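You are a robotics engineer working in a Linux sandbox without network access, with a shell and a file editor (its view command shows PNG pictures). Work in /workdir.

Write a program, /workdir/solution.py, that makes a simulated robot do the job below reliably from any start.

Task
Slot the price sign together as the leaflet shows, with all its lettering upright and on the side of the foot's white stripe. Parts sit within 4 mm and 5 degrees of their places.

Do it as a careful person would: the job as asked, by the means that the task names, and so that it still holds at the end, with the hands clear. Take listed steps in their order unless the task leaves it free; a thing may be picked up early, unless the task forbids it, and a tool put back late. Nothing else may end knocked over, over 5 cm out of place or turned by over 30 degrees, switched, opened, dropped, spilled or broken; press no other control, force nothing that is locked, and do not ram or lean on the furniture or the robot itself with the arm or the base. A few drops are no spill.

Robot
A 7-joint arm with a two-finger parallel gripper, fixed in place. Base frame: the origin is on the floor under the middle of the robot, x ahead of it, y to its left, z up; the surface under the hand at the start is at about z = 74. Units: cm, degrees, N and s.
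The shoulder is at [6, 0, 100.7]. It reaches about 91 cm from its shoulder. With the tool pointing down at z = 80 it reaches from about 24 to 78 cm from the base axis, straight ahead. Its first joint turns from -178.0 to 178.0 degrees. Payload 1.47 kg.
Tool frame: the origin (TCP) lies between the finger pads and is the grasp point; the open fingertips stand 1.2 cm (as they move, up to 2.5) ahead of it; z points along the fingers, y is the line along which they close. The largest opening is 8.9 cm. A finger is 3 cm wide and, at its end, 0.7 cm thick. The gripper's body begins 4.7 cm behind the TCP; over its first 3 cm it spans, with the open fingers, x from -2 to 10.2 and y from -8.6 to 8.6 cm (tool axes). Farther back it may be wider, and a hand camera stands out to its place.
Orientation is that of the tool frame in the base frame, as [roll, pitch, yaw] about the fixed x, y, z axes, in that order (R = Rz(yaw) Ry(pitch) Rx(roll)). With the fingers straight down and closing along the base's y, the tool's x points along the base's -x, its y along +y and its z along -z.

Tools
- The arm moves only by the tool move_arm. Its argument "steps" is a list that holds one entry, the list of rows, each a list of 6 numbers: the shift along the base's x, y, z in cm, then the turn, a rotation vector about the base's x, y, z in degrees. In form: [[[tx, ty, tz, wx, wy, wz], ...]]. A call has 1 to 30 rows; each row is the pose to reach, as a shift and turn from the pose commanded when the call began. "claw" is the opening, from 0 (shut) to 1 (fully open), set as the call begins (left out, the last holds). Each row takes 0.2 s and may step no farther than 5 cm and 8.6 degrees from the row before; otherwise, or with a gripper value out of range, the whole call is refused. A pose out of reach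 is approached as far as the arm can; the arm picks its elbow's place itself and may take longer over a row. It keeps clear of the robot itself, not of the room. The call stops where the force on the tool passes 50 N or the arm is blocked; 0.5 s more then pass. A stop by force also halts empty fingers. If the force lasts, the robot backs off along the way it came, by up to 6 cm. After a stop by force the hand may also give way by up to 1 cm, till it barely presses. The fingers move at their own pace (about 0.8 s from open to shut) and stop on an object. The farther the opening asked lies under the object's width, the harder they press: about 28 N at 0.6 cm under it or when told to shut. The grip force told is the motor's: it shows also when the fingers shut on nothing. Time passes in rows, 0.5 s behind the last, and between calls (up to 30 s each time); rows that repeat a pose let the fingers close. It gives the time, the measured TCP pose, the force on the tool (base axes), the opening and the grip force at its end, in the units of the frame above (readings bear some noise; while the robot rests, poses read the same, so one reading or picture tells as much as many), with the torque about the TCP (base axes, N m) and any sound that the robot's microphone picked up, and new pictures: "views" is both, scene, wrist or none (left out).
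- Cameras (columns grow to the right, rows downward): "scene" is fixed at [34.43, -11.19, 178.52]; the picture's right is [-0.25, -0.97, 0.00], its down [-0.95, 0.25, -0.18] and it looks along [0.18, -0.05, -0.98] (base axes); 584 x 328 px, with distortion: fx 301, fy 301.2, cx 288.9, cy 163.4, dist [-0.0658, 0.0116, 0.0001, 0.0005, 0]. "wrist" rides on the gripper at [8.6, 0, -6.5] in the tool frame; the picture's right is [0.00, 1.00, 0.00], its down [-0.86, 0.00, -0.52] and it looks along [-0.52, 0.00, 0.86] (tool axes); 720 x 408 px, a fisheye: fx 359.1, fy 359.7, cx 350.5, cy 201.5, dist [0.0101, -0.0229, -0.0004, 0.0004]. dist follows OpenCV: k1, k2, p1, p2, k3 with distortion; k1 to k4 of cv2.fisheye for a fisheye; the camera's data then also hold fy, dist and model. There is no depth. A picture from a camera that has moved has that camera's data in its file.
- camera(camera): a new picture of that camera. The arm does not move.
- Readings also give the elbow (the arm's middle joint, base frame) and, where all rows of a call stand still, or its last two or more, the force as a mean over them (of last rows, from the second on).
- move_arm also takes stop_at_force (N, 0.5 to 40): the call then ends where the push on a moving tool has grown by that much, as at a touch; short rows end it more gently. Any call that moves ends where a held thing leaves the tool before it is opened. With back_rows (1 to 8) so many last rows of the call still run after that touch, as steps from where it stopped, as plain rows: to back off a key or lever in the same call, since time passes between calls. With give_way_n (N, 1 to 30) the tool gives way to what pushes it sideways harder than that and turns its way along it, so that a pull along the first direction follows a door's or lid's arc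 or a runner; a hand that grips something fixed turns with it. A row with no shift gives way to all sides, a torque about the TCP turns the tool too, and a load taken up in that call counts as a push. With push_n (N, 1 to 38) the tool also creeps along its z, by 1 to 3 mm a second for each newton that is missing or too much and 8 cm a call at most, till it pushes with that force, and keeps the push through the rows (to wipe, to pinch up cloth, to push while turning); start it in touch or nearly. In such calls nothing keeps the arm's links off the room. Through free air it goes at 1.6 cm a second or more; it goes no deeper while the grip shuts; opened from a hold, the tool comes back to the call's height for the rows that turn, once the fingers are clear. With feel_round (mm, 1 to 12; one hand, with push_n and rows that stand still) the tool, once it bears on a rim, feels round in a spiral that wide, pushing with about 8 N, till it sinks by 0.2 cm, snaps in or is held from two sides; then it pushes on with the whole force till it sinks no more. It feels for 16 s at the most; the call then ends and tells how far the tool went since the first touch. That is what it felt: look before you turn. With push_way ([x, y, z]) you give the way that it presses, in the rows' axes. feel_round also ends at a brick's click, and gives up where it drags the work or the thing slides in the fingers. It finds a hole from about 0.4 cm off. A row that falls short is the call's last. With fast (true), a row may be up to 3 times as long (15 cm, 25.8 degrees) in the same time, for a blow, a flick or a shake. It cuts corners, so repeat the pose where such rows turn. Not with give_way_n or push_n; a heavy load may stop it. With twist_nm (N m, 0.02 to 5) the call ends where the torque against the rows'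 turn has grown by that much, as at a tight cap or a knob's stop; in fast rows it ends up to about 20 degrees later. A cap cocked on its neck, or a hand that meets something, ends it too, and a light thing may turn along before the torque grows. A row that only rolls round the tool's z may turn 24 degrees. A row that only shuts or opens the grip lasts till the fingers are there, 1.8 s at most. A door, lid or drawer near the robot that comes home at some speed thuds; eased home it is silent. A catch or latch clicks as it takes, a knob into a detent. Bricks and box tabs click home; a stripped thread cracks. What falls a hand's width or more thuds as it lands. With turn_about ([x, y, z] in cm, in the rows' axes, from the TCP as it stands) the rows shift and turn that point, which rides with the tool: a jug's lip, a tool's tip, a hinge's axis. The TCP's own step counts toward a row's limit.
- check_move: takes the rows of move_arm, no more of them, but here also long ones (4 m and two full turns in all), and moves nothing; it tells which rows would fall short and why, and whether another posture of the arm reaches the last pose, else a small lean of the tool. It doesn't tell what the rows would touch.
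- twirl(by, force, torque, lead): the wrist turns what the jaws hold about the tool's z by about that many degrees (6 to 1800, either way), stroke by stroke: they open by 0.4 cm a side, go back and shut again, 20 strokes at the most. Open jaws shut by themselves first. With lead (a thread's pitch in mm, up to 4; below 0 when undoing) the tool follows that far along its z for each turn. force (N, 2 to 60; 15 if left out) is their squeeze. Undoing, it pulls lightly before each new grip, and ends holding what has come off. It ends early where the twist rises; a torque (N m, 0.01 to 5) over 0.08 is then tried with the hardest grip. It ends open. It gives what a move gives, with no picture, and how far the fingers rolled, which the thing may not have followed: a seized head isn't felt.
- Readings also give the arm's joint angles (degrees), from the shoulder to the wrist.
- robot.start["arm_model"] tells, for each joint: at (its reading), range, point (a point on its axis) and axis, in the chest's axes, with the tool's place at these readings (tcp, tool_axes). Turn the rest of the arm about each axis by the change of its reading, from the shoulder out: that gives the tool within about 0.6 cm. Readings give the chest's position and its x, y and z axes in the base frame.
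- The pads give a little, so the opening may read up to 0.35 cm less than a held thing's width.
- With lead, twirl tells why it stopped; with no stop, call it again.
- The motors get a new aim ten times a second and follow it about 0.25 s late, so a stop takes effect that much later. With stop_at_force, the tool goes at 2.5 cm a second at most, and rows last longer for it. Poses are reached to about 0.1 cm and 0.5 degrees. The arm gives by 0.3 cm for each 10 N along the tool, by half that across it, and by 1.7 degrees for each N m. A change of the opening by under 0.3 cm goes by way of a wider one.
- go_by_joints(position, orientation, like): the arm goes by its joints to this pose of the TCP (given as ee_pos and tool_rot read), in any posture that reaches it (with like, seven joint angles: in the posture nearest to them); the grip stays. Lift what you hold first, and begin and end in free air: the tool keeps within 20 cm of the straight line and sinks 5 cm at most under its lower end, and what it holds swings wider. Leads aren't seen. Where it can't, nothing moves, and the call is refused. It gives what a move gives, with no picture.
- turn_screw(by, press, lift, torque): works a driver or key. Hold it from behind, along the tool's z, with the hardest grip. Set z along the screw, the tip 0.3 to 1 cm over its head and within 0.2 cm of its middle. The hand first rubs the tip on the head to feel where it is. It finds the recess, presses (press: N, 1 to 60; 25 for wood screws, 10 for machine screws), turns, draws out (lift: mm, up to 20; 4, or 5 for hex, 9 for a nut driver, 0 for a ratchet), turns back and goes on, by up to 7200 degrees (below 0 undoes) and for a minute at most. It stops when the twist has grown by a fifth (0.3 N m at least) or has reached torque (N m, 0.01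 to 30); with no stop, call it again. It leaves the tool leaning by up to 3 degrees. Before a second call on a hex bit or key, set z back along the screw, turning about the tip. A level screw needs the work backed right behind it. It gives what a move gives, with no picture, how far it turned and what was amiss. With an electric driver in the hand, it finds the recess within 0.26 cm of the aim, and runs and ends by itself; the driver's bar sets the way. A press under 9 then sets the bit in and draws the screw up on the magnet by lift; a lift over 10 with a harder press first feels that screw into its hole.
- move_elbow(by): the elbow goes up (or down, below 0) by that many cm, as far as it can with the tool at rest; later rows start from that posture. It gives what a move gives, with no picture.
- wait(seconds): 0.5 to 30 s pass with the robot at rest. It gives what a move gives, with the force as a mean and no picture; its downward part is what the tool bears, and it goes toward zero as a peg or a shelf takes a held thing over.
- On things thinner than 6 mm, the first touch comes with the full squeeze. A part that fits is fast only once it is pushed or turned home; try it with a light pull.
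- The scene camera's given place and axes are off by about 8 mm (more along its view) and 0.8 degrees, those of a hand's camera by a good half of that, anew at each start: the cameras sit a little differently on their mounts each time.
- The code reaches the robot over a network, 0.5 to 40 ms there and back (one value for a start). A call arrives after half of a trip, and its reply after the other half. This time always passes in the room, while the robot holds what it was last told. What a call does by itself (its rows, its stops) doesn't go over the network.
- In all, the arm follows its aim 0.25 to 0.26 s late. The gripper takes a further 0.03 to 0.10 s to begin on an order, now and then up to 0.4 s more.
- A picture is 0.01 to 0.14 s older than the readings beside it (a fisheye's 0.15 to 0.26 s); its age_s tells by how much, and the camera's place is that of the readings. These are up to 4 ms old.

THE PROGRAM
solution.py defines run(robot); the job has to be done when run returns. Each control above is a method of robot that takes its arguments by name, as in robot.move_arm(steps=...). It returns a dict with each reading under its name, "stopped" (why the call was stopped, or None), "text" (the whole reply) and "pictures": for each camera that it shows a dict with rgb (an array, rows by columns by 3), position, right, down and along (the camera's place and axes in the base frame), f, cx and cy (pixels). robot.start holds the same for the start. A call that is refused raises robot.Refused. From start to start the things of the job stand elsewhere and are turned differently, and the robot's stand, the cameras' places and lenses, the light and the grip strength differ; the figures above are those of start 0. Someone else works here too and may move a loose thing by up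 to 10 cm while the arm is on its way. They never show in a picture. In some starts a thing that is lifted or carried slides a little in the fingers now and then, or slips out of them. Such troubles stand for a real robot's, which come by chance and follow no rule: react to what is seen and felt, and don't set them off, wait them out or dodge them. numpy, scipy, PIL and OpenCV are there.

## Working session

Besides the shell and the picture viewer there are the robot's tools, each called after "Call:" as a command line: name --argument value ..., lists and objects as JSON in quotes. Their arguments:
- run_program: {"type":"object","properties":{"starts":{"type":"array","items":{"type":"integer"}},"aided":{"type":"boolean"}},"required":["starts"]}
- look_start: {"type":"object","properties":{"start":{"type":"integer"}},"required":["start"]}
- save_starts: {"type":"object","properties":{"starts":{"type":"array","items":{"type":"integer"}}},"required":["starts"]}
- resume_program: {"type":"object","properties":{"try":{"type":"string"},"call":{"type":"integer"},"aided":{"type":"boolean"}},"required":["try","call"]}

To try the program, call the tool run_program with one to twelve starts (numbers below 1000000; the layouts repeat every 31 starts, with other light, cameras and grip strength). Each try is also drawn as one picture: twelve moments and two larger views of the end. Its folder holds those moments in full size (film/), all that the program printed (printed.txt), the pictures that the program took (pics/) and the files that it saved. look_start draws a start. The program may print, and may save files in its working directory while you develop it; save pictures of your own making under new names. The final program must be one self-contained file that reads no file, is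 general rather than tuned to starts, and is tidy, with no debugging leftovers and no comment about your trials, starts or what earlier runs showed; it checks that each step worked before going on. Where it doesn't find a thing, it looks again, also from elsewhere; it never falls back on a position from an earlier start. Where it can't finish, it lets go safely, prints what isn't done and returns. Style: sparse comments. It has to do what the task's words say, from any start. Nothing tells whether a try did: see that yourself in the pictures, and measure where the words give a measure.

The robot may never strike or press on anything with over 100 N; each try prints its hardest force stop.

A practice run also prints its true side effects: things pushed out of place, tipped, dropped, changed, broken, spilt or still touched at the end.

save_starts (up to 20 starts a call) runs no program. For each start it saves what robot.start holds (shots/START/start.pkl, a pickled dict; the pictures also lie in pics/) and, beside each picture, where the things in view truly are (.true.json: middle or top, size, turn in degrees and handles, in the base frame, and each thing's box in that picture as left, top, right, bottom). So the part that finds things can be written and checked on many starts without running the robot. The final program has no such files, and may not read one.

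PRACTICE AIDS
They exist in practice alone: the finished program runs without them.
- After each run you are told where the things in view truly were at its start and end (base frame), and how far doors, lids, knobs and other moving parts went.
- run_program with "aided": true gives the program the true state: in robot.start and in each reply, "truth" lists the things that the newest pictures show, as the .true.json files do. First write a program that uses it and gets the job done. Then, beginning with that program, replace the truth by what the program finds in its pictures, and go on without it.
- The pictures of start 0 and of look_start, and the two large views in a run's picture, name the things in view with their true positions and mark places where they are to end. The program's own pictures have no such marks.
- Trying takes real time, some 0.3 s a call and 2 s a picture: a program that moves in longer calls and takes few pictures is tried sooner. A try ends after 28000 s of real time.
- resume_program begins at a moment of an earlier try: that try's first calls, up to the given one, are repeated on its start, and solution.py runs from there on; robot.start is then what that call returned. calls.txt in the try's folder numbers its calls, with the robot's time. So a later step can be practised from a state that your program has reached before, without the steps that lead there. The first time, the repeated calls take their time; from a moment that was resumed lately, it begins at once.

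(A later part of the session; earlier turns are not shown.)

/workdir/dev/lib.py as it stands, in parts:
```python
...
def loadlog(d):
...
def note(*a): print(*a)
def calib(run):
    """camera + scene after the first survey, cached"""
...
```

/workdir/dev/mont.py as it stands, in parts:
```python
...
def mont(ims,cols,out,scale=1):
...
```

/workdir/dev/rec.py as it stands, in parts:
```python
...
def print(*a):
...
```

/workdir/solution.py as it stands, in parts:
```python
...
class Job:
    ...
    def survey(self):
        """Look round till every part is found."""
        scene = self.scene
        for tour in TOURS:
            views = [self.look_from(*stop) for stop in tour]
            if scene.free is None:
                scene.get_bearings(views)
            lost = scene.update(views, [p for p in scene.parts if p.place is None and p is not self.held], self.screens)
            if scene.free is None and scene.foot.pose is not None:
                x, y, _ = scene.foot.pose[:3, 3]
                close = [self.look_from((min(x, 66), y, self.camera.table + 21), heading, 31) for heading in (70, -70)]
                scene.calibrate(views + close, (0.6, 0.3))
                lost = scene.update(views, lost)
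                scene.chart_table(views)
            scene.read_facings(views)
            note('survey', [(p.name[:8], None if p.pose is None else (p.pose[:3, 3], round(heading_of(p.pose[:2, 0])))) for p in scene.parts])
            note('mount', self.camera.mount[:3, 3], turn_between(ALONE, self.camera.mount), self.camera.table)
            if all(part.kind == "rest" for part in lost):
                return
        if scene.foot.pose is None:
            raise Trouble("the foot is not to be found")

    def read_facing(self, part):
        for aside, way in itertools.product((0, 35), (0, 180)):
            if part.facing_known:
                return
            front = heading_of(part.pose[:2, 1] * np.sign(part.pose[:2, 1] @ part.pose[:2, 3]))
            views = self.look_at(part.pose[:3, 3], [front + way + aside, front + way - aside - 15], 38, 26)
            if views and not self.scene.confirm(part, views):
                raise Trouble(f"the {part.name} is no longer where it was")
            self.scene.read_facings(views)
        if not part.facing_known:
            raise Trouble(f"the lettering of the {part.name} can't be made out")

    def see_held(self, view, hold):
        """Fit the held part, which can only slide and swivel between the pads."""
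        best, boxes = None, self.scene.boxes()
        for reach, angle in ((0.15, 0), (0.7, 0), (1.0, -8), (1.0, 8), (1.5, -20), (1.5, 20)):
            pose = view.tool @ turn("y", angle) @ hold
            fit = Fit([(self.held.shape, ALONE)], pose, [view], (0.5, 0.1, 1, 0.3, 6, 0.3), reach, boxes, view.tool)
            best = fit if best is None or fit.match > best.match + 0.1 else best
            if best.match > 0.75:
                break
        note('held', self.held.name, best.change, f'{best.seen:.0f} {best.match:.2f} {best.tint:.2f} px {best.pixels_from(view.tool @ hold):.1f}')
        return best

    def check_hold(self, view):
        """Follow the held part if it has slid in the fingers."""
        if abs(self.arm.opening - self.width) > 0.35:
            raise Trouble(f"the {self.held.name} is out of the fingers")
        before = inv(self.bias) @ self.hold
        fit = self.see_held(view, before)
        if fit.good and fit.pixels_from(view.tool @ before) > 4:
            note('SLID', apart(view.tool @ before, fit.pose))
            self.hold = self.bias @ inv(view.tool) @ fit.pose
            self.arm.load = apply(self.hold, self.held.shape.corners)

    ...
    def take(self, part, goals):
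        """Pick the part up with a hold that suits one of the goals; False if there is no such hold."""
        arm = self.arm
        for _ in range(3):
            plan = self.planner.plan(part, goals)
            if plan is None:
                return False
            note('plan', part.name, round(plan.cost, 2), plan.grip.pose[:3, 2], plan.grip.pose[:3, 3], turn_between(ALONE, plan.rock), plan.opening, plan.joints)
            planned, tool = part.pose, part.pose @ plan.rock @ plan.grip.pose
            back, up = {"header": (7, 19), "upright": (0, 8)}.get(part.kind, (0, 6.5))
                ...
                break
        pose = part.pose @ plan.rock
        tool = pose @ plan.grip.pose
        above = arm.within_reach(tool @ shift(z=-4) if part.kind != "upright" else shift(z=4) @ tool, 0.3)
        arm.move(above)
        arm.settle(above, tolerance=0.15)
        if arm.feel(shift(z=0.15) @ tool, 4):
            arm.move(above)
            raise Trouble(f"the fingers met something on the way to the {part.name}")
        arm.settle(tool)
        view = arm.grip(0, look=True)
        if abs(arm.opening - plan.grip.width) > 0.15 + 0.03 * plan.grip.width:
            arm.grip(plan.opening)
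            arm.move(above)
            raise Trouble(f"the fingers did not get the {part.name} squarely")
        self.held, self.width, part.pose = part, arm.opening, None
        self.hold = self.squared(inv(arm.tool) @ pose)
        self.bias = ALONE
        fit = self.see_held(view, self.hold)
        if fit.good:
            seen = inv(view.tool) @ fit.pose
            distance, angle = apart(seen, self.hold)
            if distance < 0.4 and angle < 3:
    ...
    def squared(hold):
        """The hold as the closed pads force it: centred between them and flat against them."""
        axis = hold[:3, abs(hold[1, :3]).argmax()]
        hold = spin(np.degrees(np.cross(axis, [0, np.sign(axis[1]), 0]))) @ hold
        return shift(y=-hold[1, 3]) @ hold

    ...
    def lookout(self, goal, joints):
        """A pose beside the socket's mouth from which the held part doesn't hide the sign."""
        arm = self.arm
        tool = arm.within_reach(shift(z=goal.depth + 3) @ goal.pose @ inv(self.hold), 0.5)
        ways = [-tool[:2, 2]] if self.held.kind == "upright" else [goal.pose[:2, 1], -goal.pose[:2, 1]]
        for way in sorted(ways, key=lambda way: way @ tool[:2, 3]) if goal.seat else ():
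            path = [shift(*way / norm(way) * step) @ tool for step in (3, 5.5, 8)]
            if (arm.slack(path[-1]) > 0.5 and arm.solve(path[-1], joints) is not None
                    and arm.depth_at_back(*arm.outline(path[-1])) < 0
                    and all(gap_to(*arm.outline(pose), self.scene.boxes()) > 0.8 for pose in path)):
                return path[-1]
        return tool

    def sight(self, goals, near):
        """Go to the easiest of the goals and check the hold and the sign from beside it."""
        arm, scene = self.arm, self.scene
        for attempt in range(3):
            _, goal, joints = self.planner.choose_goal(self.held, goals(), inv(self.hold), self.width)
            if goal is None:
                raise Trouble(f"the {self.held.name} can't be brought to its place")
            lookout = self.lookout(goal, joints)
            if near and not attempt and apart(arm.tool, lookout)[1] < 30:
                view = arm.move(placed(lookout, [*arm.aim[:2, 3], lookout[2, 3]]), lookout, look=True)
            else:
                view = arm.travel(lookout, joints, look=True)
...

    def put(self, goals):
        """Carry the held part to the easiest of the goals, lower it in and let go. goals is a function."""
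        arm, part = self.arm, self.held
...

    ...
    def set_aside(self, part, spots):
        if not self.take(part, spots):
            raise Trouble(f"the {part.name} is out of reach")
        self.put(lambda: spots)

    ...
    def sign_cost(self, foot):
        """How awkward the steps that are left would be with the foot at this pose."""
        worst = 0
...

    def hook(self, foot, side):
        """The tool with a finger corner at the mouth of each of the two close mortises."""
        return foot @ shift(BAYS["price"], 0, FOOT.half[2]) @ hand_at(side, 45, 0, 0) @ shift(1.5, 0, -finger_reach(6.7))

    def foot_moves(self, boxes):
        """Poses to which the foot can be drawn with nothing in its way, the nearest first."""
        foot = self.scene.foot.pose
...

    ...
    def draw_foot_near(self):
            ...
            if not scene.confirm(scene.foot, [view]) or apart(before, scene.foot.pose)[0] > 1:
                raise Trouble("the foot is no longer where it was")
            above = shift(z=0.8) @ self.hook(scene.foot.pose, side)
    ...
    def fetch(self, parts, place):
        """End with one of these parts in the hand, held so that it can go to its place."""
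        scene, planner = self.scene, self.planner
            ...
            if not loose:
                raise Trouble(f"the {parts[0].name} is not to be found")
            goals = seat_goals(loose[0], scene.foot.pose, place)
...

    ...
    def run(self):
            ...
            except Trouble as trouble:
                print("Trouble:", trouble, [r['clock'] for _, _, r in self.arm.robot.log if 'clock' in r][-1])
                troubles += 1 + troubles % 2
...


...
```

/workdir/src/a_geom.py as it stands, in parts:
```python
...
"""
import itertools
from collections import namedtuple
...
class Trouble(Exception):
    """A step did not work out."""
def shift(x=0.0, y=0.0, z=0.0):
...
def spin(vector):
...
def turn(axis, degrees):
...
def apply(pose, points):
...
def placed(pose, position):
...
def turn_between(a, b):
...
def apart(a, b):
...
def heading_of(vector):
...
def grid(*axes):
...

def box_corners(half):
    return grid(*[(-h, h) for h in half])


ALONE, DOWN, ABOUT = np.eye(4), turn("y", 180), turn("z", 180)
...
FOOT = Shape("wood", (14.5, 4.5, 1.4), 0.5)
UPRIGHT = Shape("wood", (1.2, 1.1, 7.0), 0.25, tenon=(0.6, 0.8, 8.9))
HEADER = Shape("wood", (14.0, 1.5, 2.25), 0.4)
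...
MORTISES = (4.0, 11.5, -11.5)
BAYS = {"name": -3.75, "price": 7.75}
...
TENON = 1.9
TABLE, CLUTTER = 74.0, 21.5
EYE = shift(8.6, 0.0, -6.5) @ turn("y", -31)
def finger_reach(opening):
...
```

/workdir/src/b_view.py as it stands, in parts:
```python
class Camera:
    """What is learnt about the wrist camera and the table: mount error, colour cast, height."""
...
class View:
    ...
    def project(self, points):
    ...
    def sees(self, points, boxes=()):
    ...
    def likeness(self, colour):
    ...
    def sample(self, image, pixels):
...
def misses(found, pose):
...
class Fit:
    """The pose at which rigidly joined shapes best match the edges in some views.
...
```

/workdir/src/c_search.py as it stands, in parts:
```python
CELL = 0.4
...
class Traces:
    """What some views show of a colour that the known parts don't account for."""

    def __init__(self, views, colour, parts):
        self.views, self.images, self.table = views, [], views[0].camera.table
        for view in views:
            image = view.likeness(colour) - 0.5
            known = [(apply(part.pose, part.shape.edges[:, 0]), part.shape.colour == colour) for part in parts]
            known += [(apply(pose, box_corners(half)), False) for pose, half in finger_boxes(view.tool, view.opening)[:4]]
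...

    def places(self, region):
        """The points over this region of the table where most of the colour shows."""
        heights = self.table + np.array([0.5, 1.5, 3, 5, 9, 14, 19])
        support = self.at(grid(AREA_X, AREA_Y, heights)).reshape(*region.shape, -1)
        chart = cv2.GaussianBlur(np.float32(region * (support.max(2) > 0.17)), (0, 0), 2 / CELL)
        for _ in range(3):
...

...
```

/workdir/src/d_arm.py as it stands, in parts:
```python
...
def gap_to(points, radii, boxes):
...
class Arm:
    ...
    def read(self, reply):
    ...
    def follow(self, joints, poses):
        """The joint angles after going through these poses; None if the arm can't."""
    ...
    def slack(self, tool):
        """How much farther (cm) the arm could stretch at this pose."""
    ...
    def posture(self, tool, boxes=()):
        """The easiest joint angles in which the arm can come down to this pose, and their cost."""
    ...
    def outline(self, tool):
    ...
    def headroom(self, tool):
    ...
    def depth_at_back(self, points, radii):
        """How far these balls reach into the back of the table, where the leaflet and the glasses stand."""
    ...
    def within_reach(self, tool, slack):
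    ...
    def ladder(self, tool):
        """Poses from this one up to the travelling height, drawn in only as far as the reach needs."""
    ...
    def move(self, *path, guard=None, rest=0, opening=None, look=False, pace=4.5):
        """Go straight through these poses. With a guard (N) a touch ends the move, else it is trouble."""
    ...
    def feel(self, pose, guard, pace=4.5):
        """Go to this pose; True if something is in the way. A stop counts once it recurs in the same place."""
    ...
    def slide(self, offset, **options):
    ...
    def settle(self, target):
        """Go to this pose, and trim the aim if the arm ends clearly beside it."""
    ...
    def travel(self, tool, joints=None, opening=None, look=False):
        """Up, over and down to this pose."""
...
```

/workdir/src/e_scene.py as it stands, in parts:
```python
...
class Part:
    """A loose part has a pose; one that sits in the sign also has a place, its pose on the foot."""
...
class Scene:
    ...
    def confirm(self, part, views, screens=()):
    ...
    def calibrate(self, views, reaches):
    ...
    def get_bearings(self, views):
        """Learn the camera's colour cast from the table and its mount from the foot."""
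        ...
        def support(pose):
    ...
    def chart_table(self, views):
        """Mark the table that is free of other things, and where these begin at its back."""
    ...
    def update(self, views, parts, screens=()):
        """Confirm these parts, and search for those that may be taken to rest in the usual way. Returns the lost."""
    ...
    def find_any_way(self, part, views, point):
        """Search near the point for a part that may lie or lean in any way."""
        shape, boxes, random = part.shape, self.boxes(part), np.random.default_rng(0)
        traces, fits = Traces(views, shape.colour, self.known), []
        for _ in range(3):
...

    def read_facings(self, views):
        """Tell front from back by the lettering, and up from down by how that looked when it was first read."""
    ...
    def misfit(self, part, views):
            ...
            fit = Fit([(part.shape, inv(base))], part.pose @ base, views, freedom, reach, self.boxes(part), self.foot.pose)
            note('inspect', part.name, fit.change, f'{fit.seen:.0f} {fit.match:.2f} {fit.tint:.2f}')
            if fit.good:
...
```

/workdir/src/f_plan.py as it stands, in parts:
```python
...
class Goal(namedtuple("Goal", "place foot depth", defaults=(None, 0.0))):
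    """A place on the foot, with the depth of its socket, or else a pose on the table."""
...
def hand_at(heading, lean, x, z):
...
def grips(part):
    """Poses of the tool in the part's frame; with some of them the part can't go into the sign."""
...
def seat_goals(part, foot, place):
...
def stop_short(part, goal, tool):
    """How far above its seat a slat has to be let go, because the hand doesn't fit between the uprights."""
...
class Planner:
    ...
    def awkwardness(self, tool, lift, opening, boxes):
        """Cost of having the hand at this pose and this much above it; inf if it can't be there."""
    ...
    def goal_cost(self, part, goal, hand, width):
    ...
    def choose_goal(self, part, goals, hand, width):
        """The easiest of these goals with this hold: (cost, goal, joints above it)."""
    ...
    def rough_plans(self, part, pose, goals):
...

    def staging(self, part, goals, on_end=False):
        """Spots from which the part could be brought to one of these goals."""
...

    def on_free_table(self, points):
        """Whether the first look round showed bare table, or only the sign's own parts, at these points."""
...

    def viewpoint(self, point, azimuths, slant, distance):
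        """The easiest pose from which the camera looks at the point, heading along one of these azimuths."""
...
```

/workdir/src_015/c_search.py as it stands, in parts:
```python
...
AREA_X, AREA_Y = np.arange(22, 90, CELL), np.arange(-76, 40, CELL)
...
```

```bash
cd /workdir && python3 - <<'EOF'
def cut(path, start, end, new):
    s=open(path).read()
    i=s.index(start); j=len(s) if end is None else s.index(end,i)
    open(path,'w').write(s[:i]+new+s[j:])
cut('src/f_plan.py','    def staging(','    def on_free_table','''    def can_bring(self, part, pose, goals):
        return any(plan.cost < 9 for plan in self.rough_plans(part, pose, goals))

    def staging(self, part, goals):
        """Spots where the part can be set down on its way to the goals: as it is to stand, else on its end."""
        onward = first(48, (spot for spot in self.spots(part, part.pose) if self.can_bring(part, spot.pose, goals)))
        spots = first(16, (spot for spot in onward if self.can_bring(part, part.pose, [spot])))
        if spots or part.kind == "upright":
            return spots
        return first(16, (spot for spot in self.spots(part, part.pose, on_end=True)
                          if self.can_bring(part, part.pose, [spot]) and self.can_bring(part, spot.pose, onward[:12])))

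''')
s=open('src/a_geom.py').read()
s=s.replace('''def box_corners(''','''def first(count, things):
    return list(itertools.islice(things, count))


def box_corners(''',1)
open('src/a_geom.py','w').write(s)
EOF
cat > src/g_job.py <<'EOF'


WIDE = 8.9
TOURS = (
    (((60, 14, 118), 0, 31), ((58, -34, 118), 0, 31), ((55, -36, 106), -90, 0), ((50, 10, 106), 70, 0)),
    (((44, 20, 112), 30, 35), ((64, -10, 112), 0, 31), ((42, -40, 112), -40, 35), ((40, -8, 114), -70, 20)),
    (((56, 0, 124), -90, 31), ((52, -46, 114), -20, 25), ((52, 28, 114), 40, 25)),
)
PATIENCE = 7


class Job:
    def __init__(self, robot):
        self.camera = Camera()
        self.arm, self.scene = Arm(robot, self.camera), Scene(self.camera)
        self.planner = Planner(self.arm, self.scene)
        self.held = self.hold = self.seen_hold = self.width = None
        self.faults = []
        slats = [([slat], shift(BAYS[slat.kind], 0, FOOT.half[2] + (2 * (i // 2) + 1) * slat.shape.half[2]))
                 for i, slat in enumerate(self.scene.slats)]
        self.steps = [(self.scene.uprights, shift(x, 0, FOOT.half[2] + UPRIGHT.half[2])) for x in MORTISES]
        self.steps += slats + [([self.scene.header], shift(z=FOOT.half[2] + 2 * UPRIGHT.half[2] + HEADER.half[2]))]

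    @property
    def steps_left(self):
        return [(parts, place) for parts, place in self.steps if not any(part.place is place for part in parts)]

    # Looking

    @property
    def screens(self):
        return [(self.arm.tool @ self.hold, half) for half in self.held.shape.boxes[:2]] if self.held else []

    def look_from(self, position, heading, lean):
        tool = turn("z", heading + 180) @ turn("y", lean) @ DOWN
        tool = self.arm.within_reach(placed(tool, position - tool[:3, :3] @ EYE[:3, 3]), 3)
        if self.scene.free is not None:
            tool = self.arm.within_reach(shift(z=max(0.0, 0.5 - self.arm.headroom(tool))) @ tool, 3)
        joints = self.arm.posture(tool)[0]
        return [] if joints is None else [self.arm.travel(tool, joints, WIDE, look=True)]

    def look_at(self, point, azimuths, slant, distance):
        tool, joints = self.planner.viewpoint(point, azimuths, slant, distance)
        return [] if tool is None else [self.arm.travel(tool, joints, None if self.held else WIDE, look=True)]

    def look_round(self, point):
        bearings = heading_of(point) + np.array([90, 0, -90, 180])
        return [view for bearing in bearings for slant in [(32, 20)[bearing == bearings[-1]]]
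                for view in self.look_at(point, bearing + np.array([0, -25, 25]), slant, 28)]

    def survey(self):
        """Look round till every part is found."""
        scene = self.scene
        for tour in TOURS:
            views = [view for stop in tour for view in self.look_from(*stop)]
            if scene.free is None:
                scene.get_bearings(views)
            lost = scene.update(views, [part for part in scene.parts if part.place is None])
            if scene.free is None and scene.foot.pose is not None:
                above = [min(scene.foot.pose[0, 3], 66), scene.foot.pose[1, 3], self.camera.table + 21]
                scene.calibrate(views + self.look_from(above, 70, 31) + self.look_from(above, -70, 31), (0.6, 0.3))
                lost = scene.update(views, lost)
                scene.chart_table(views)
            scene.read_facings(views)
            for part in lost:
                if scene.free is not None and part.kind not in ("foot", "rest"):
                    if part.last_pose is not None or tour is TOURS[-1]:
                        self.track_down(part, views)
            note('survey', [(p.name[:8], None if p.pose is None else (p.pose[:3, 3], round(heading_of(p.pose[:2, 0])))) for p in scene.parts])
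            note('mount', self.camera.mount[:3, 3], turn_between(ALONE, self.camera.mount), self.camera.table)
            if all(part.pose is not None or part.kind == "rest" for part in lost):
                return
        if scene.foot.pose is None:
            raise Trouble("the foot is not to be found")

    def track_down(self, part, views):
        """Look closely wherever these views show the lost part's colour."""
        scene = self.scene
        for point in Traces(views, part.shape.colour, scene.known).places(scene.free):
            note('trace of', part.name, point)
            close = self.look_round(point)
            if len(close) > 1:
                scene.find_any_way(part, close, point)
            if part.pose is not None:
                return scene.read_facings(close)

    def read_facing(self, part):
        for aside, way in itertools.product((0, 35), (0, 180)):
            if part.facing_known or abs(part.pose[2, 1]) > 0.7:
                return
            front = heading_of(part.pose[:2, 1] * np.sign(part.pose[:2, 1] @ part.pose[:2, 3]))
            views = self.look_at(part.pose[:3, 3], [front + way + aside, front + way - aside - 15], 38, 26)
            if views and not self.scene.confirm(part, views):
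                raise Trouble(f"the {part.name} is no longer where it was")
            self.scene.read_facings(views)

    def see_held(self, view, hold):
        """Fit the held part, which may have slid out between the pads."""
        best, boxes = None, self.scene.boxes()
        for reach, out in ((0, 0), (0.5, 0.3), (0.5, 1.0), (0.5, 1.7)):
            fit = Fit([(self.held.shape, ALONE)], view.tool @ shift(z=out) @ hold, [view],
                      (0.3, 0.15, 0.5, 0.3, 0.2, 0.3), reach, boxes, view.tool)
            best = fit if best is None or fit.match > best.match + 0.1 else best
            if best.match > 0.8:
                break
        note('held', self.held.name, (inv(view.tool) @ best.pose - hold)[:3, 3], f'{best.seen:.0f} {best.match:.2f} {best.tint:.2f}')
        return placed(hold, apply(inv(view.tool), best.pose[:3, 3])) if best.good else hold

    def check_hold(self, view):
        """Follow the held part if it has slid in the fingers."""
        if abs(self.arm.opening - self.width) > 0.35:
            raise Trouble(f"the {self.held.name} has slipped")
        slid = (self.see_held(view, self.seen_hold) - self.seen_hold)[:3, 3]
        slid *= abs(slid) > ([0.1, np.inf, 0.1] if self.held.kind == "upright" else [0.35, np.inf, 0.2])
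        if slid.any(): note('SLID', slid)
        self.hold, self.seen_hold = shift(*slid) @ self.hold, shift(*slid) @ self.seen_hold
        self.arm.load = apply(self.hold, self.held.shape.corners)

    def find_sign(self):
        foot, before = self.scene.foot, self.scene.foot.pose
        views = self.look_at(before[:3, 3], range(0, 360, 45), 15, 40)
        if not views or self.scene.update(views, [foot], self.screens):
            self.scene.put(foot, before)
            raise Trouble("the foot is no longer where it was")

    # Taking and putting

    def approach(self, part, goals):
        """Plan a grip and check the part from above it, again if the part has moved. None if there is no grip."""
        arm = self.arm
        for _ in range(3):
            plan, planned = self.planner.plan(part, goals), part.pose
            if plan is None:
                break
            note('plan', part.name, round(plan.cost, 2), plan.grip.pose[:3, 2], plan.grip.pose[:3, 3], turn_between(ALONE, plan.rock), plan.opening, plan.joints)
            tool = part.pose @ plan.rock @ plan.grip.pose
            back, up = (0, 8) if tool[2, 2] > -0.85 else (7, 19) if part.kind == "header" else (0, 6.5)
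            lookout = arm.within_reach(shift(*tool[:2, 0] * back, up) @ tool, min(2.0, arm.slack(tool)))
            if not self.scene.confirm(part, [arm.travel(lookout, plan.joints, plan.opening, look=True)]):
                raise Trouble(f"the {part.name} is no longer where it was")
            distance, angle = apart(planned, part.pose)
            note('hover', part.pose[:3, 3] - planned[:3, 3], angle)
            if distance < 0.5 and angle < 3:
                break
        return plan

    def take(self, part, goals):
        """Pick the part up with a hold that suits one of the goals; False if there is no such hold."""
        arm = self.arm
        for _ in range(2):
            plan = self.approach(part, goals)
            if plan is None:
                return False
            pose = part.pose @ plan.rock
            tool, up = pose @ plan.grip.pose, pose[:3, :3] @ part.pose[2, :3]
            above = arm.within_reach(shift(*4 * up) @ tool, 0.3)
            arm.settle(above)
            if arm.feel(arm.aim @ inv(above) @ tool, 4) and apart(arm.tool, tool)[0] > 0.25:
                arm.move(above)
                raise Trouble(f"the fingers met something on the way to the {part.name}")
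            view = arm.grip(0, look=True)
            excess = arm.opening - plan.grip.width
            if abs(excess) < (0.1 if part.kind == "upright" else 0.15 + 0.03 * plan.grip.width):
                self.held, self.width, part.pose = part, arm.opening, None
                self.hold = self.squared(inv(arm.tool) @ pose)
                self.seen_hold = self.see_held(view, self.hold)
                arm.load = apply(self.hold, part.shape.corners)
                self.set_ceiling()
                arm.slide(1.5 * up, pace=1)
                return True
            arm.grip(plan.opening)
            arm.move(above)
            if part.kind != "upright" or abs(excess) > 0.3:
                break
            # Only its width tells which of an upright's faces is up.
            part.pose = part.pose @ turn("z", 90)
        raise Trouble(f"the fingers did not get the {part.name} squarely")

    @staticmethod
    def squared(hold):
        """The hold as the closed pads force it: centred between them and flat against them."""
        axis = hold[:3, abs(hold[1, :3]).argmax()]
        hold = spin(np.degrees(np.cross(axis, [0, np.sign(axis[1]), 0]))) @ hold
        return shift(y=-hold[1, 3]) @ hold

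    def set_ceiling(self):
        tops = [apply(part.pose, part.shape.corners)[:, 2].max() for part in self.scene.known]
        self.arm.ceiling = max([TABLE + CLUTTER] + [top + 2.5 for top in tops])

    def lookout(self, goal, joints):
        """A pose beside the socket's mouth from which the held part doesn't hide the sign."""
        arm = self.arm
        tool = arm.within_reach(shift(z=goal.depth + 3) @ goal.pose @ inv(self.hold), 0.5)
        ways = [-tool[:2, 2]] if self.held.kind == "upright" else [goal.pose[:2, 1], -goal.pose[:2, 1]]
        for way in sorted(ways, key=lambda way: way @ tool[:2, 3]) if goal.foot else ():
            path = [shift(*way / norm(way) * step) @ tool for step in (3, 5.5, 8)]
            if (arm.slack(path[-1]) > 0.5 and arm.follow(joints, path + arm.ladder(path[-1])) is not None
                    and arm.depth_at_back(*arm.outline(path[-1])) < 0
                    and all(gap_to(*arm.outline(pose), self.scene.boxes()) > 0.8 for pose in path)):
                return path[-1]
        return tool

    def sight(self, goals, again):
        """Go to the easiest of the goals and check the hold and the sign from beside it."""
        arm, scene = self.arm, self.scene
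        for attempt in range(2):
            _, goal, joints = self.planner.choose_goal(self.held, goals, inv(self.hold), self.width)
            if goal is None:
                raise Trouble(f"the {self.held.name} can't be brought to its place")
            lookout = self.lookout(goal, joints)
            if again and not attempt and apart(arm.tool, lookout)[0] < 15 and apart(arm.tool, lookout)[1] < 30:
                view = arm.move(placed(lookout, [*arm.aim[:2, 3], lookout[2, 3]]), lookout, look=True)
            else:
                view = arm.travel(lookout, joints, look=True)
            self.check_hold(view)
            if not goal.foot:
                break
            fit = scene.fit(scene.foot, [view], 0.3, screens=self.screens)
            note('sign', fit.change, f'{fit.seen:.0f} {fit.match:.2f} {fit.tint:.2f}')
            if fit.good and (again or attempt or apart(scene.foot.pose, fit.pose)[0] > 0.25):
                scene.put(scene.foot, fit.pose)
            if fit.good or attempt:
                break
            self.find_sign()
        return goal

    def put(self, goals):
        """Carry the held part to the easiest of the goals, lower it in and let go."""
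        step = 0.22 if self.held.kind in BAYS else 0.4
        for attempt, (x, y) in enumerate([(0, 0), (0, 0), (0, 1), (0, -1), (1, 0), (-1, 0)]):
            goal = self.sight(goals, attempt > 0)
            if self.lower(goal._replace(place=shift(x * step, y * step) @ goal.place)):
                return self.let_go(goal.pose)
        raise Trouble(f"the {self.held.name} would not go in")

    def lower(self, goal):
        """Feel the held part down into its socket; False, and raised again, if it stays on the rim or misses."""
        arm, seat = self.arm, goal.pose @ inv(self.hold)
        above, short = shift(z=goal.depth + 0.6) @ seat, stop_short(self.held, goal, seat)
        caught = goal.depth - TENON - 1 if goal.foot and self.held.kind in BAYS else 1.2
        arm.settle(above)
        weight, height, halts = arm.force[2], goal.depth + 0.6, []
        while height > -1 and len(halts) < 6 and not (len(halts) > 2 and halts[-3] - halts[-1] < 0.04):
            if goal.depth and height > goal.depth + 0.2:
                arm.slide((0, 0, -1.3), guard=3.5, pace=0.25)
            elif height > short + 1.2:
                arm.slide((0, 0, short + 0.7 - height), guard=4)
            else:
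                arm.slide((0, 0, (short or -1.2) - height), guard=5 if goal.foot else 2.5, pace=0.3, rest=2 * bool(short))
            height = arm.tool[2, 3] - seat[2, 3]
            note('lower', arm.tool[:3, 3] - seat[:3, 3], arm.force, bool(arm.stopped))
            if height < short + 0.25 and (arm.stopped or short):
                return True
            if arm.stopped:
                halts.append(height)
                arm.slide((0, 0, -0.3), rest=3)
                note('  push', arm.force)
                arm.slide((*np.clip(arm.force[:2] * 0.05, -0.15, 0.15), 0.15), rest=1)
        if -1 < height < caught:
            return True
        arm.slide((0, 0, 0.9), pace=0.5, rest=4)
        if arm.force[2] < weight - 2:
            note('WEDGED', arm.force)
            arm.slide((0, 0, -0.9), pace=0.3)
            return True
        arm.slide((0, 0, above[2, 3] + 1 - arm.aim[2, 3]))
        return False

    def let_go(self, pose):
        arm, part = self.arm, self.held
        arm.grip(min(8.8, self.width + (1.2 if part.kind in BAYS else 2)))
        self.held, arm.load = None, np.zeros((0, 3))
        self.scene.put(part, pose)
        self.set_ceiling()
        arm.slide((0, 0, 4))

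    def set_aside(self, part, spots):
        if not self.take(part, spots):
            raise Trouble(f"the {part.name} is out of reach")
        self.put(spots)

    def free_hand(self):
        """Set down whatever is still in the hand."""
        arm, part = self.arm, self.held
        if not part:
            return
        arm.grip(0)
        if arm.opening < 0.3:
            self.held, arm.load = None, np.zeros((0, 3))
            return
        self.width, hand = arm.opening, inv(self.hold)
        spots = itertools.chain(self.planner.spots(part, arm.tool), self.planner.spots(part, arm.tool, on_end=True))
        spots = first(16, (spot for spot in spots if self.planner.goal_cost(part, spot, hand, self.width) < 3))
        goal = self.sight(spots + [Goal(part.last_pose)], False)
        arm.move(shift(z=-1.5) @ goal.pose @ inv(self.hold), guard=3, pace=0.4)
        self.let_go(placed(goal.pose, apply(arm.tool, self.hold[:3, 3])))

    # The foot

    def sign_cost(self, pose):
        """How awkward the steps that are left would be with the foot at this pose."""
        worst, foot = 0, Part("foot", FOOT, "foot", pose)
        for (part, *_), place in self.steps_left[::-1]:
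            worst = max(worst, min(grip.cost + self.planner.goal_cost(part, goal, grip.pose, grip.width)
                                   for grip in grips(part) if grip.seats for goal in seat_goals(part, foot, place)))
            if worst == np.inf:
                break
        return worst

    def hook(self, foot, side):
        """The tool with a finger corner at the mouth of each of the two close mortises."""
        return foot @ shift(BAYS["price"], 0, FOOT.half[2]) @ hand_at(side, 45, 0, 0) @ shift(1.5, 0, -finger_reach(6.7))

    def foot_moves(self, boxes):
        """Poses to which the foot can be drawn with nothing in its way, the nearest first."""
        foot = self.scene.foot.pose
        toward = heading_of(self.arm.shoulder - foot[:3, 3])
        rim = FOOT.edges[FOOT.edges[:, 0, 2] == FOOT.half[2], 0][::2] * [1, 1, 0]
        least = min(1.2, gap_to(apply(foot, rim), 0, boxes) - 0.3)
        moves = grid(np.arange(2.0, 24, 1.5), (0, -25, 25, -50, 50, -85, 85, 180), (0, -12, 12, -25, 25))
        for distance, way, yaw in sorted(moves, key=lambda move: move[0] + abs(move[2]) / 5):
            step = (turn("z", toward + way) @ shift(distance))[:3, 3]
            path = [shift(*step * k) @ foot @ turn("z", yaw * k) for k in (0.25, 0.5, 0.75, 1)]
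            if (self.arm.slack(path[-1] @ shift(7.75, 0, 24) @ DOWN) > -3
                    and self.planner.on_free_table(apply(path[-1], rim * 0.8))
                    and all(gap_to(apply(pose, rim), least, boxes) > 0 for pose in path)):
                yield path[-1]

    def better_foot_pose(self, boxes):
        for pose in self.foot_moves(boxes):
            way = pose[:3, 3] - self.scene.foot.pose[:3, 3]
            if self.sign_cost(shift(*-1.5 * way / norm(way)) @ pose) < 0.2 and self.sign_cost(pose) < 0.2:
                return pose
        return None

    def draw_foot(self, target):
        scene, arm, foot = self.scene, self.arm, self.scene.foot
        note('drag to', target[:3, 3], heading_of(target[:2, 0]))
        before, boxes = foot.pose, scene.boxes(foot)
        side = min((90, -90), key=lambda side: sum(
            self.planner.awkwardness(self.hook(pose, side), 2, 6.7, boxes) + arm.posture(self.hook(pose, side))[1]
            for pose in (before, target)))
        view = arm.travel(arm.within_reach(shift(z=12) @ self.hook(before, side), 1), opening=6.7, look=True)
        if not scene.confirm(foot, [view]) or apart(before, foot.pose)[0] > 1:
            raise Trouble("the foot is no longer where it was")
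        above = shift(z=0.8) @ self.hook(foot.pose, side)
        arm.settle(above)
        arm.slide((0, 0, -2.2), guard=3, pace=0.4)
        if arm.stopped and arm.tool[2, 3] < above[2, 3] - 1.3:
            arm.grip(5.7)
            grasp = arm.aim
            arm.move(target @ inv(foot.pose) @ arm.aim, guard=20, pace=0.6)
            scene.put(foot, arm.tool @ inv(grasp) @ foot.pose)
            arm.grip(6.7)
        arm.slide((0, 0, 3))
        self.find_sign()

    def make_foot_handy(self):
        """Draw the empty foot to where the arm can reach every place on it."""
        scene = self.scene
        for _ in range(4):
            if scene.seated or self.sign_cost(scene.foot.pose) < 0.6:
                return
            target = self.better_foot_pose(scene.boxes(scene.foot))
            if target is not None:
                self.draw_foot(target)
                continue
            target = self.better_foot_pose(scene.boxes(scene.foot, scene.header))
            if target is None:
                return
            spots = self.planner.spots(scene.header, scene.header.pose, keep_clear=[(target, FOOT.half + 2)])
            self.set_aside(scene.header, first(40, spots))

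    # The steps

    def fetch(self, parts, place):
        """End with one of these parts in the hand, held so that it can go to its place."""
        scene, planner = self.scene, self.planner
        goals = seat_goals(parts[0], scene.foot, place)

        def effort(part):
            plan = planner.plan(part, goals)
            return (plan.cost if plan else 99) + gap_to(part.pose[None, :3, 3], 0, scene.foot.boxes) / 10

        for _ in range(5):
            loose = [part for part in parts if part.place is None and part.pose is not None]
            if not loose:
                raise Trouble(f"the {parts[0].name} is not to be found")
            part = min(loose, key=effort) if loose[1:] else loose[0]
            self.read_facing(part)
            if part.facing_known and self.take(part, goals):
                return goals
            self.set_aside(part, planner.staging(part, goals))
        raise Trouble(f"the {parts[0].name} can't be taken the right way round")

    def inspect(self, parts):
        """Look at the sign and return those of these parts that don't clearly sit in their places."""
        scene, foot = self.scene, self.scene.foot
        for slant, asides in ((40, (0, -25, 25)), (28, (-45, 45))):
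            azimuths = heading_of(foot.pose[:2, 1]) + grid((0, 180), asides).sum(1)
            views = self.look_at(apply(foot.pose, np.array([0, 0, 8.0])), azimuths, slant, 32)
            if scene.confirm(foot, views):
                note('foot', foot.pose[:3, 3], round(heading_of(foot.pose[:2, 0]), 1))
                parts = [part for part in parts if scene.misfit(part, views) > 0.8]
            if not parts:
                break
        return parts

    def press(self, part):
        """Press the part, or what sits on it, down with shut fingers."""
        arm, foot = self.arm, self.scene.foot.pose
        place = placed(foot, part.pose[:3, 3]) @ shift(z=part.shape.boxes[-1][2] + finger_reach(0) - 0.5)
        tool = min((place @ hand_at(heading, 0, 0, 0) for heading in (0, 180)), key=lambda tool: arm.posture(tool)[1])
        above = placed(tool, [*tool[:2, 3], arm.ceiling + finger_reach(0)])
        if arm.slack(above) > 0.3:
            arm.travel(above, opening=0)
            arm.move(tool, guard=8, pace=0.4)
            arm.move(above)

    def mend(self, part):
        """Look closely at a doubtful part and press it home. One that is well out of place counts as loose again."""
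        scene = self.scene
        for pressed in (False, True):
            views = self.look_round(part.pose[:3, 3])
            if not scene.confirm(scene.foot, views):
                raise Trouble("the foot is no longer where it was")
            misfit = scene.misfit(part, views)
            note('MEND', part.name, misfit)
            if misfit < 1:
                return
            if pressed or misfit == np.inf:
                break
            self.press(part)
        if misfit > 2.5:
            part.place = part.pose = None
            raise Trouble(f"the {part.name} is not in its place")
        self.faults.append(part)

    def install(self, parts, place):
        self.make_foot_handy()
        goals = self.fetch(parts, place)
        part = self.held
        self.put(goals)
        part.place = place
        self.scene.put(self.scene.foot, self.scene.foot.pose)
        self.unchecked = [p for p in self.scene.seated if p is part or p.kind == "upright" or not self.steps_left]

    def check(self):
        self.faults = [part for part in self.faults if part not in self.unchecked]
        for part in self.inspect([part for part in self.unchecked if part.place is not None]):
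            self.mend(part)
        self.unchecked = []

    def run(self):
        setbacks, unsure, self.unchecked = {}, True, []
        while self.steps_left or self.unchecked:
            try:
                if unsure:
                    self.free_hand()
                    self.survey()
                    unsure = False
                if self.unchecked:
                    self.check()
                else:
                    self.install(*self.steps_left[0])
            except (Trouble, self.arm.robot.Refused) as trouble:
                print("Trouble:", trouble, [r['clock'] for _, _, r in self.arm.robot.log if 'clock' in r][-1])
                unsure, step = True, len(self.steps_left)
                setbacks[step] = setbacks.get(step, 0) + 1
                if setbacks[step] > PATIENCE:
                    return self.give_up(trouble)
        for part in self.faults:
            print(f"Not done: the {part.name} may not sit fully home.")
        print("done")

    def give_up(self, trouble):
        for action in (self.free_hand, self.free_hand, self.arm.rise):
            with contextlib.suppress(Trouble, self.arm.robot.Refused):
                action()
        missing = [parts[0].name for parts, _ in self.steps_left]
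        print(f"Not done: {trouble}. Missing from the sign: {', '.join(missing) or 'nothing, but it is unchecked'}.")


def run(robot):
    Job(robot).run()
EOF
sed -i 's/^import itertools/import contextlib\nimport itertools/' src/a_geom.py; sh build.sh; cd dev; cat > f1.py <<'EOF'
from lib import *
import time
# general search from tour views after a drop: f1.py run partname n1,n2,n3,n4
run,name,ns=sys.argv[1],sys.argv[2],list(map(int,sys.argv[3].split(',')))
cam,sc,V=calib(run); L=loadlog('../runs/'+run); views=[V[n] for n in ns]
for p in sc.parts: p.last_pose=p.pose
tr={}
for n in ns:
    for t in L[n][2]['truth']: tr[(t['name'],tuple(np.round(t['centre'])))]=t
foot=[t for t in tr.values() if t['name']=='sign foot'][0]; sc.foot.pose=shift(*foot['centre'])@turn('z',foot['yaw'])
ups=list(sc.uprights); part=None
for t in tr.values():
    T=shift(*t['centre'])@turn('z',t['yaw'])
    if t['name']=='grooved upright':
        p=ups.pop(); p.pose=T@turn('x',90) if t['centre'][2]<80 else placed(sc.foot.pose,t['centre'])
    else: p=([p for p in sc.parts if p.name=={'header rail':'header'}.get(t['name'],t['name'])] or [None])[0]
    if p and p.kind!='upright': p.pose=T
    if p and p.name==name and all(apart(p.pose,q.last_pose)[0]>1 for q in sc.parts) and t['centre'][2]<80: part=p; print('true',t['centre'],t['yaw'],t['tilt'])
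part.pose=None
t0=time.time()
for point in Traces(views,part.shape.colour,sc.known).places(sc.free):
    print('place',point,time.time()-t0)
    if part.pose is None: sc.find_any_way(part,views,point); print(part.pose,time.time()-t0)
EOF
export OMP_NUM_THREADS=1; python3 f1.py 013_start8 header 303,305,307,309; for r in 014_start13 014_start9 014_start10 015_start3; do echo $r; grep -E 'Trouble|PIC|^survey' ../runs/$r/trace.txt | awk '/Trouble/{print; c=5} /PIC/&&c>0{printf "%s ",$1; c--} END{print ""}' | cut -c1-200; done
```

```text
true [51.4, -39.9, 75.5] -17.0 90
place [ 22.   -27.6   76.97] 0.615088939666748
None 6.4563891887664795
place [ 22.   -38.    76.97] 6.4565043449401855
None 13.141851425170898
place [ 49.2  -38.8   75.47] 13.141955852508545
any way header [ 51.4  -39.87  75.5 ] [-0.  1. -0.] 0.93 lying 0.92 3
[[ -0.95  -0.     0.3   51.41]
 [  0.3    0.     0.95 -39.88]
 [ -0.     1.    -0.    75.47]
 [  0.     0.     0.     1.  ]] 15.461639881134033
014_start13
>> Trouble: the arm was stopped: stopped in row 6: the held thing left the tool; the commanded pose is now the measured one 146.8
#62 #64 #66 #68 #70 >> Trouble: the upright can't be brought to its place 272.1
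#151 #153 #155 #157 #159 >> Trouble: the upright can't be brought to its place 320.9
#168 #170 #172 #174 #176 >> Trouble: the upright can't be brought to its place 371.0

014_start9
>> Trouble: the arm was stopped: the held thing left the tool; the commanded pose is now the measured one 135.9
#57 #59 #61 #63 #65 >> Trouble: the arm was stopped: stopped in row 6: the held thing left the tool; the commanded pose is now the measured one 226.1
#106 #108 #110 #112 #116 >> Trouble: the upright can't be brought to its place 401.7
#244 #246 #248 #250 #252 >> Trouble: the upright can't be brought to its place 447.6

014_start10
>> Trouble: the arm was stopped: stopped in row 6: the held thing left the tool; the commanded pose is now the measured one 139.2
#58 #60 #62 #64 #66 >> Trouble: the arm was stopped: the held thing left the tool; the commanded pose is now the measured one 224.5
#100 #102 #104 #106 #108 
015_start3
>> Trouble: a pose is out of reach 170.7
#83 #85 #87 #89 >> Trouble: a pose is out of reach 187.8
#92 #94 #96 #98 >> Trouble: a pose is out of reach 210.4
#101 >> Trouble: the arm was stopped: the held thing left the tool; the commanded pose is now the measured one 221.7
```

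```bash
cd /workdir/dev && export OMP_NUM_THREADS=1; cat > f2.py <<'EOF'
from lib import *
ims=[]
for run in sys.argv[1:]:
    cam,sc,V=calib(run); views=[V[n] for n in sorted(V)[:4]]
    P=grid(AREA_X,AREA_Y,[cam.table]); acc=np.zeros((len(P),3)); w=np.zeros(len(P))+1e-9
    for v in views:
        s=v.sees(P)/norm(P-v.pose[:3,3],axis=1)**6; s*=1e9; acc+=v.sample(v.rgb,v.project(P))*s[:,None]; w+=s
    im=(acc/w[:,None]).reshape(len(AREA_X),-1,3)[...,::-1].astype('u1').copy()
    cs,_=cv2.findContours(sc.free.astype('u1'),cv2.RETR_LIST,cv2.CHAIN_APPROX_NONE); cv2.drawContours(im,cs,-1,(0,255,255),1)
    ims.append(cv2.resize(im[::-1,::-1],None,fx=1.6,fy=1.6))
mont(ims,3,'../v/a.png',1)
EOF
python3 f2.py 013_start8 014_start0 014_start3 014_start4 014_start5 014_start6 014_start9 014_start10 014_start12
```

```text
(no output)
```

View /workdir/v/a.png

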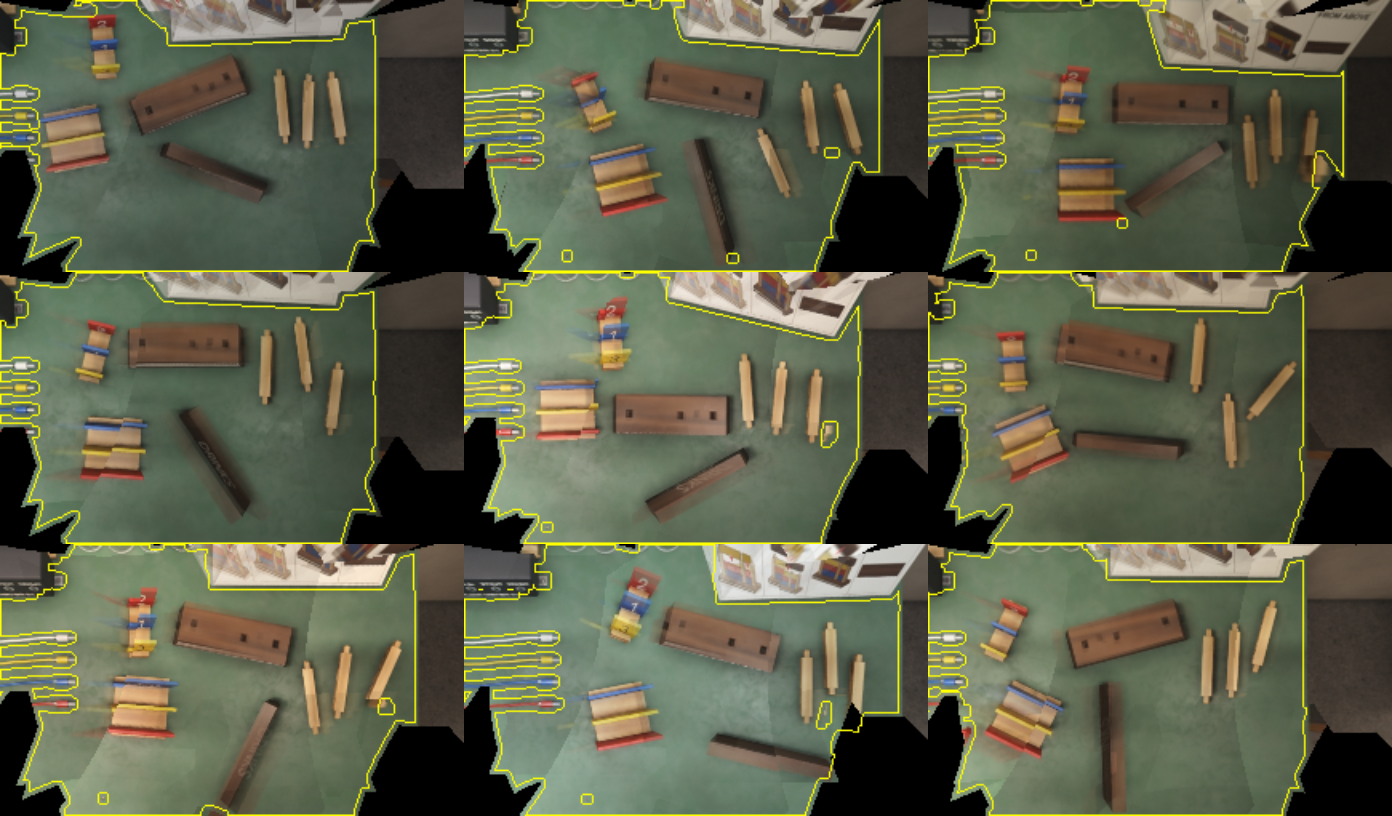

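```bash
cd /workdir && python3 - <<'EOF'
def sub(path, old, new, count=1):
    s=open(path).read()
    assert old in s, (path, old)
    open(path,'w').write(s.replace(old,new,count))
sub('src/c_search.py','''    """What some views show of a colour that the known parts don't account for."""

    def __init__(self, views, colour, parts):
        self.views, self.images, self.table = views, [], views[0].camera.table
        for view in views:
            image = view.likeness(colour) - 0.5
''','''    """What some views show of a colour over the free table that the known parts don't account for."""

    def __init__(self, views, colour, parts, free):
        self.views, self.images, self.table = views, [], views[0].camera.table
        borders = cv2.findContours(np.uint8(free), cv2.RETR_LIST, cv2.CHAIN_APPROX_NONE)[0]
        borders = [np.c_[AREA_X[cells[:, 0, 1]], AREA_Y[cells[:, 0, 0]], np.full(len(cells), self.table)]
                   for cells in borders if len(cells) > 60]
        for view in views:
            image = view.likeness(colour) - 0.5
            mask = cv2.fillPoly(np.zeros(image.shape, np.uint8), [np.int32(view.project(b)) for b in borders], 1)
            image = np.minimum(image, mask)
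''')
sub('src/c_search.py','''    def places(self, region):
        """The points over this region of the table where most of the colour shows."""''','''    def places(self):
        """The points where most of the colour shows."""''')
sub('src/c_search.py','''.reshape(*region.shape, -1)
        chart = cv2.GaussianBlur(np.float32(region * (support.max(2) > 0.17)), (0, 0), 2 / CELL)''','''.reshape(len(AREA_X), len(AREA_Y), -1)
        chart = cv2.GaussianBlur(np.float32(support.max(2) > 0.17), (0, 0), 2 / CELL)''')
sub('src/e_scene.py','Traces(views, shape.colour, self.known), []','Traces(views, shape.colour, self.known, self.free), []')
sub('src/g_job.py','Traces(views, part.shape.colour, scene.known).places(scene.free)','Traces(views, part.shape.colour, scene.known, scene.free).places()')
sub('dev/f1.py','sc.known).places(sc.free)','sc.known,sc.free).places()')
EOF
cd dev; export OMP_NUM_THREADS=1; python3 f1.py 013_start8 header 303,305,307,309; python3 f1.py 014_start13 upright 62,64,66,68; python3 f1.py 014_start9 upright 106,108,110,112;python3 f1.py 014_start9 upright 57,59,61,63; python3 f1.py 014_start10 upright 100,102,104,106; grep -E 'Trouble|^survey' ../runs/014_start13/trace.txt | cut -c1-100
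```

```text
true [51.4, -39.9, 75.5] -17.0 90
place [ 47.2  -38.4   74.47] 0.6592526435852051
any way header [ 51.4  -39.87  75.5 ] [ 0. -1. -0.] 0.93 lying 0.92 3
[[  0.95   0.     0.3   51.41]
 [ -0.3   -0.     0.95 -39.88]
 [  0.    -1.    -0.    75.47]
 [  0.     0.     0.     1.  ]] 2.7426183223724365
place [ 60.4  -42.8   74.47] 2.742934465408325
place [ 37.6  -35.2   74.47] 2.7430996894836426
true [52.9, -50.3, 75.1] -85.0 90
place [ 48.4  -51.2   74.41] 0.5092020034790039
any way upright [ 52.83 -50.45  74.99] [0.06 1.   0.01] 0.85 lying 0.85 3
[[  0.08   0.    -1.    52.83]
 [ -1.     0.    -0.08 -50.38]
 [  0.     1.     0.    75.01]
 [  0.     0.     0.     1.  ]] 3.1016883850097656
place [ 58.4  -50.    74.41] 3.1021578311920166
place [73.2  12.8  78.91] 3.1024487018585205
true [55.4, -46.9, 75.2] -155.0 90
place [ 54.4  -46.    74.49] 0.643425703048706
any way upright [ 55.39 -46.85  75.33] [ 0.    1.   -0.01] 0.73 lying 0.69 12
[[ -0.44  -0.    -0.9   55.37]
 [ -0.9    0.     0.44 -46.93]
 [  0.     1.    -0.    75.09]
 [  0.     0.     0.     1.  ]] 9.135247707366943
place [ 63.2  -50.8   74.49] 9.135884761810303
place [49.6  10.8  78.99] 9.136215209960938
survey [('foot', (array([ 61.47, -17.45,  75.4 ]), 92)), ('blue nam', (array([56.84,  7.42, 76.9 ]),
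>> Trouble: the arm was stopped: stopped in row 6: the held thing left the tool; the commanded pose 
survey [('foot', (array([ 61.43, -17.47,  75.4 ]), 92)), ('blue nam', (array([56.83,  7.44, 76.9 ]),
>> Trouble: the upright can't be brought to its place 272.1
survey [('foot', (array([ 61.42, -17.48,  75.4 ]), 92)), ('blue nam', None), ('blue pri', (array([68
survey [('foot', (array([ 61.43, -17.49,  75.4 ]), 92)), ('blue nam', (array([56.83,  7.36, 76.9 ]),
>> Trouble: the upright can't be brought to its place 320.9
survey [('foot', (array([ 61.43, -17.48,  75.4 ]), 92)), ('blue nam', None), ('blue pri', (array([68
survey [('foot', (array([ 61.45, -17.48,  75.4 ]), 92)), ('blue nam', (array([56.84,  7.39, 76.9 ]),
>> Trouble: the upright can't be brought to its place 371.0Traceback (most recent call last):
  File "/workdir/dev/f1.py", line 19, in <module>
    part.pose=None
    ^^^^^^^^^
AttributeError: 'NoneType' object has no attribute 'pose' and no __dict__ for setting new attributes
Traceback (most recent call last):
  File "/workdir/dev/f1.py", line 19, in <module>
    part.pose=None
    ^^^^^^^^^
AttributeError: 'NoneType' object has no attribute 'pose' and no __dict__ for setting new attributes
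```

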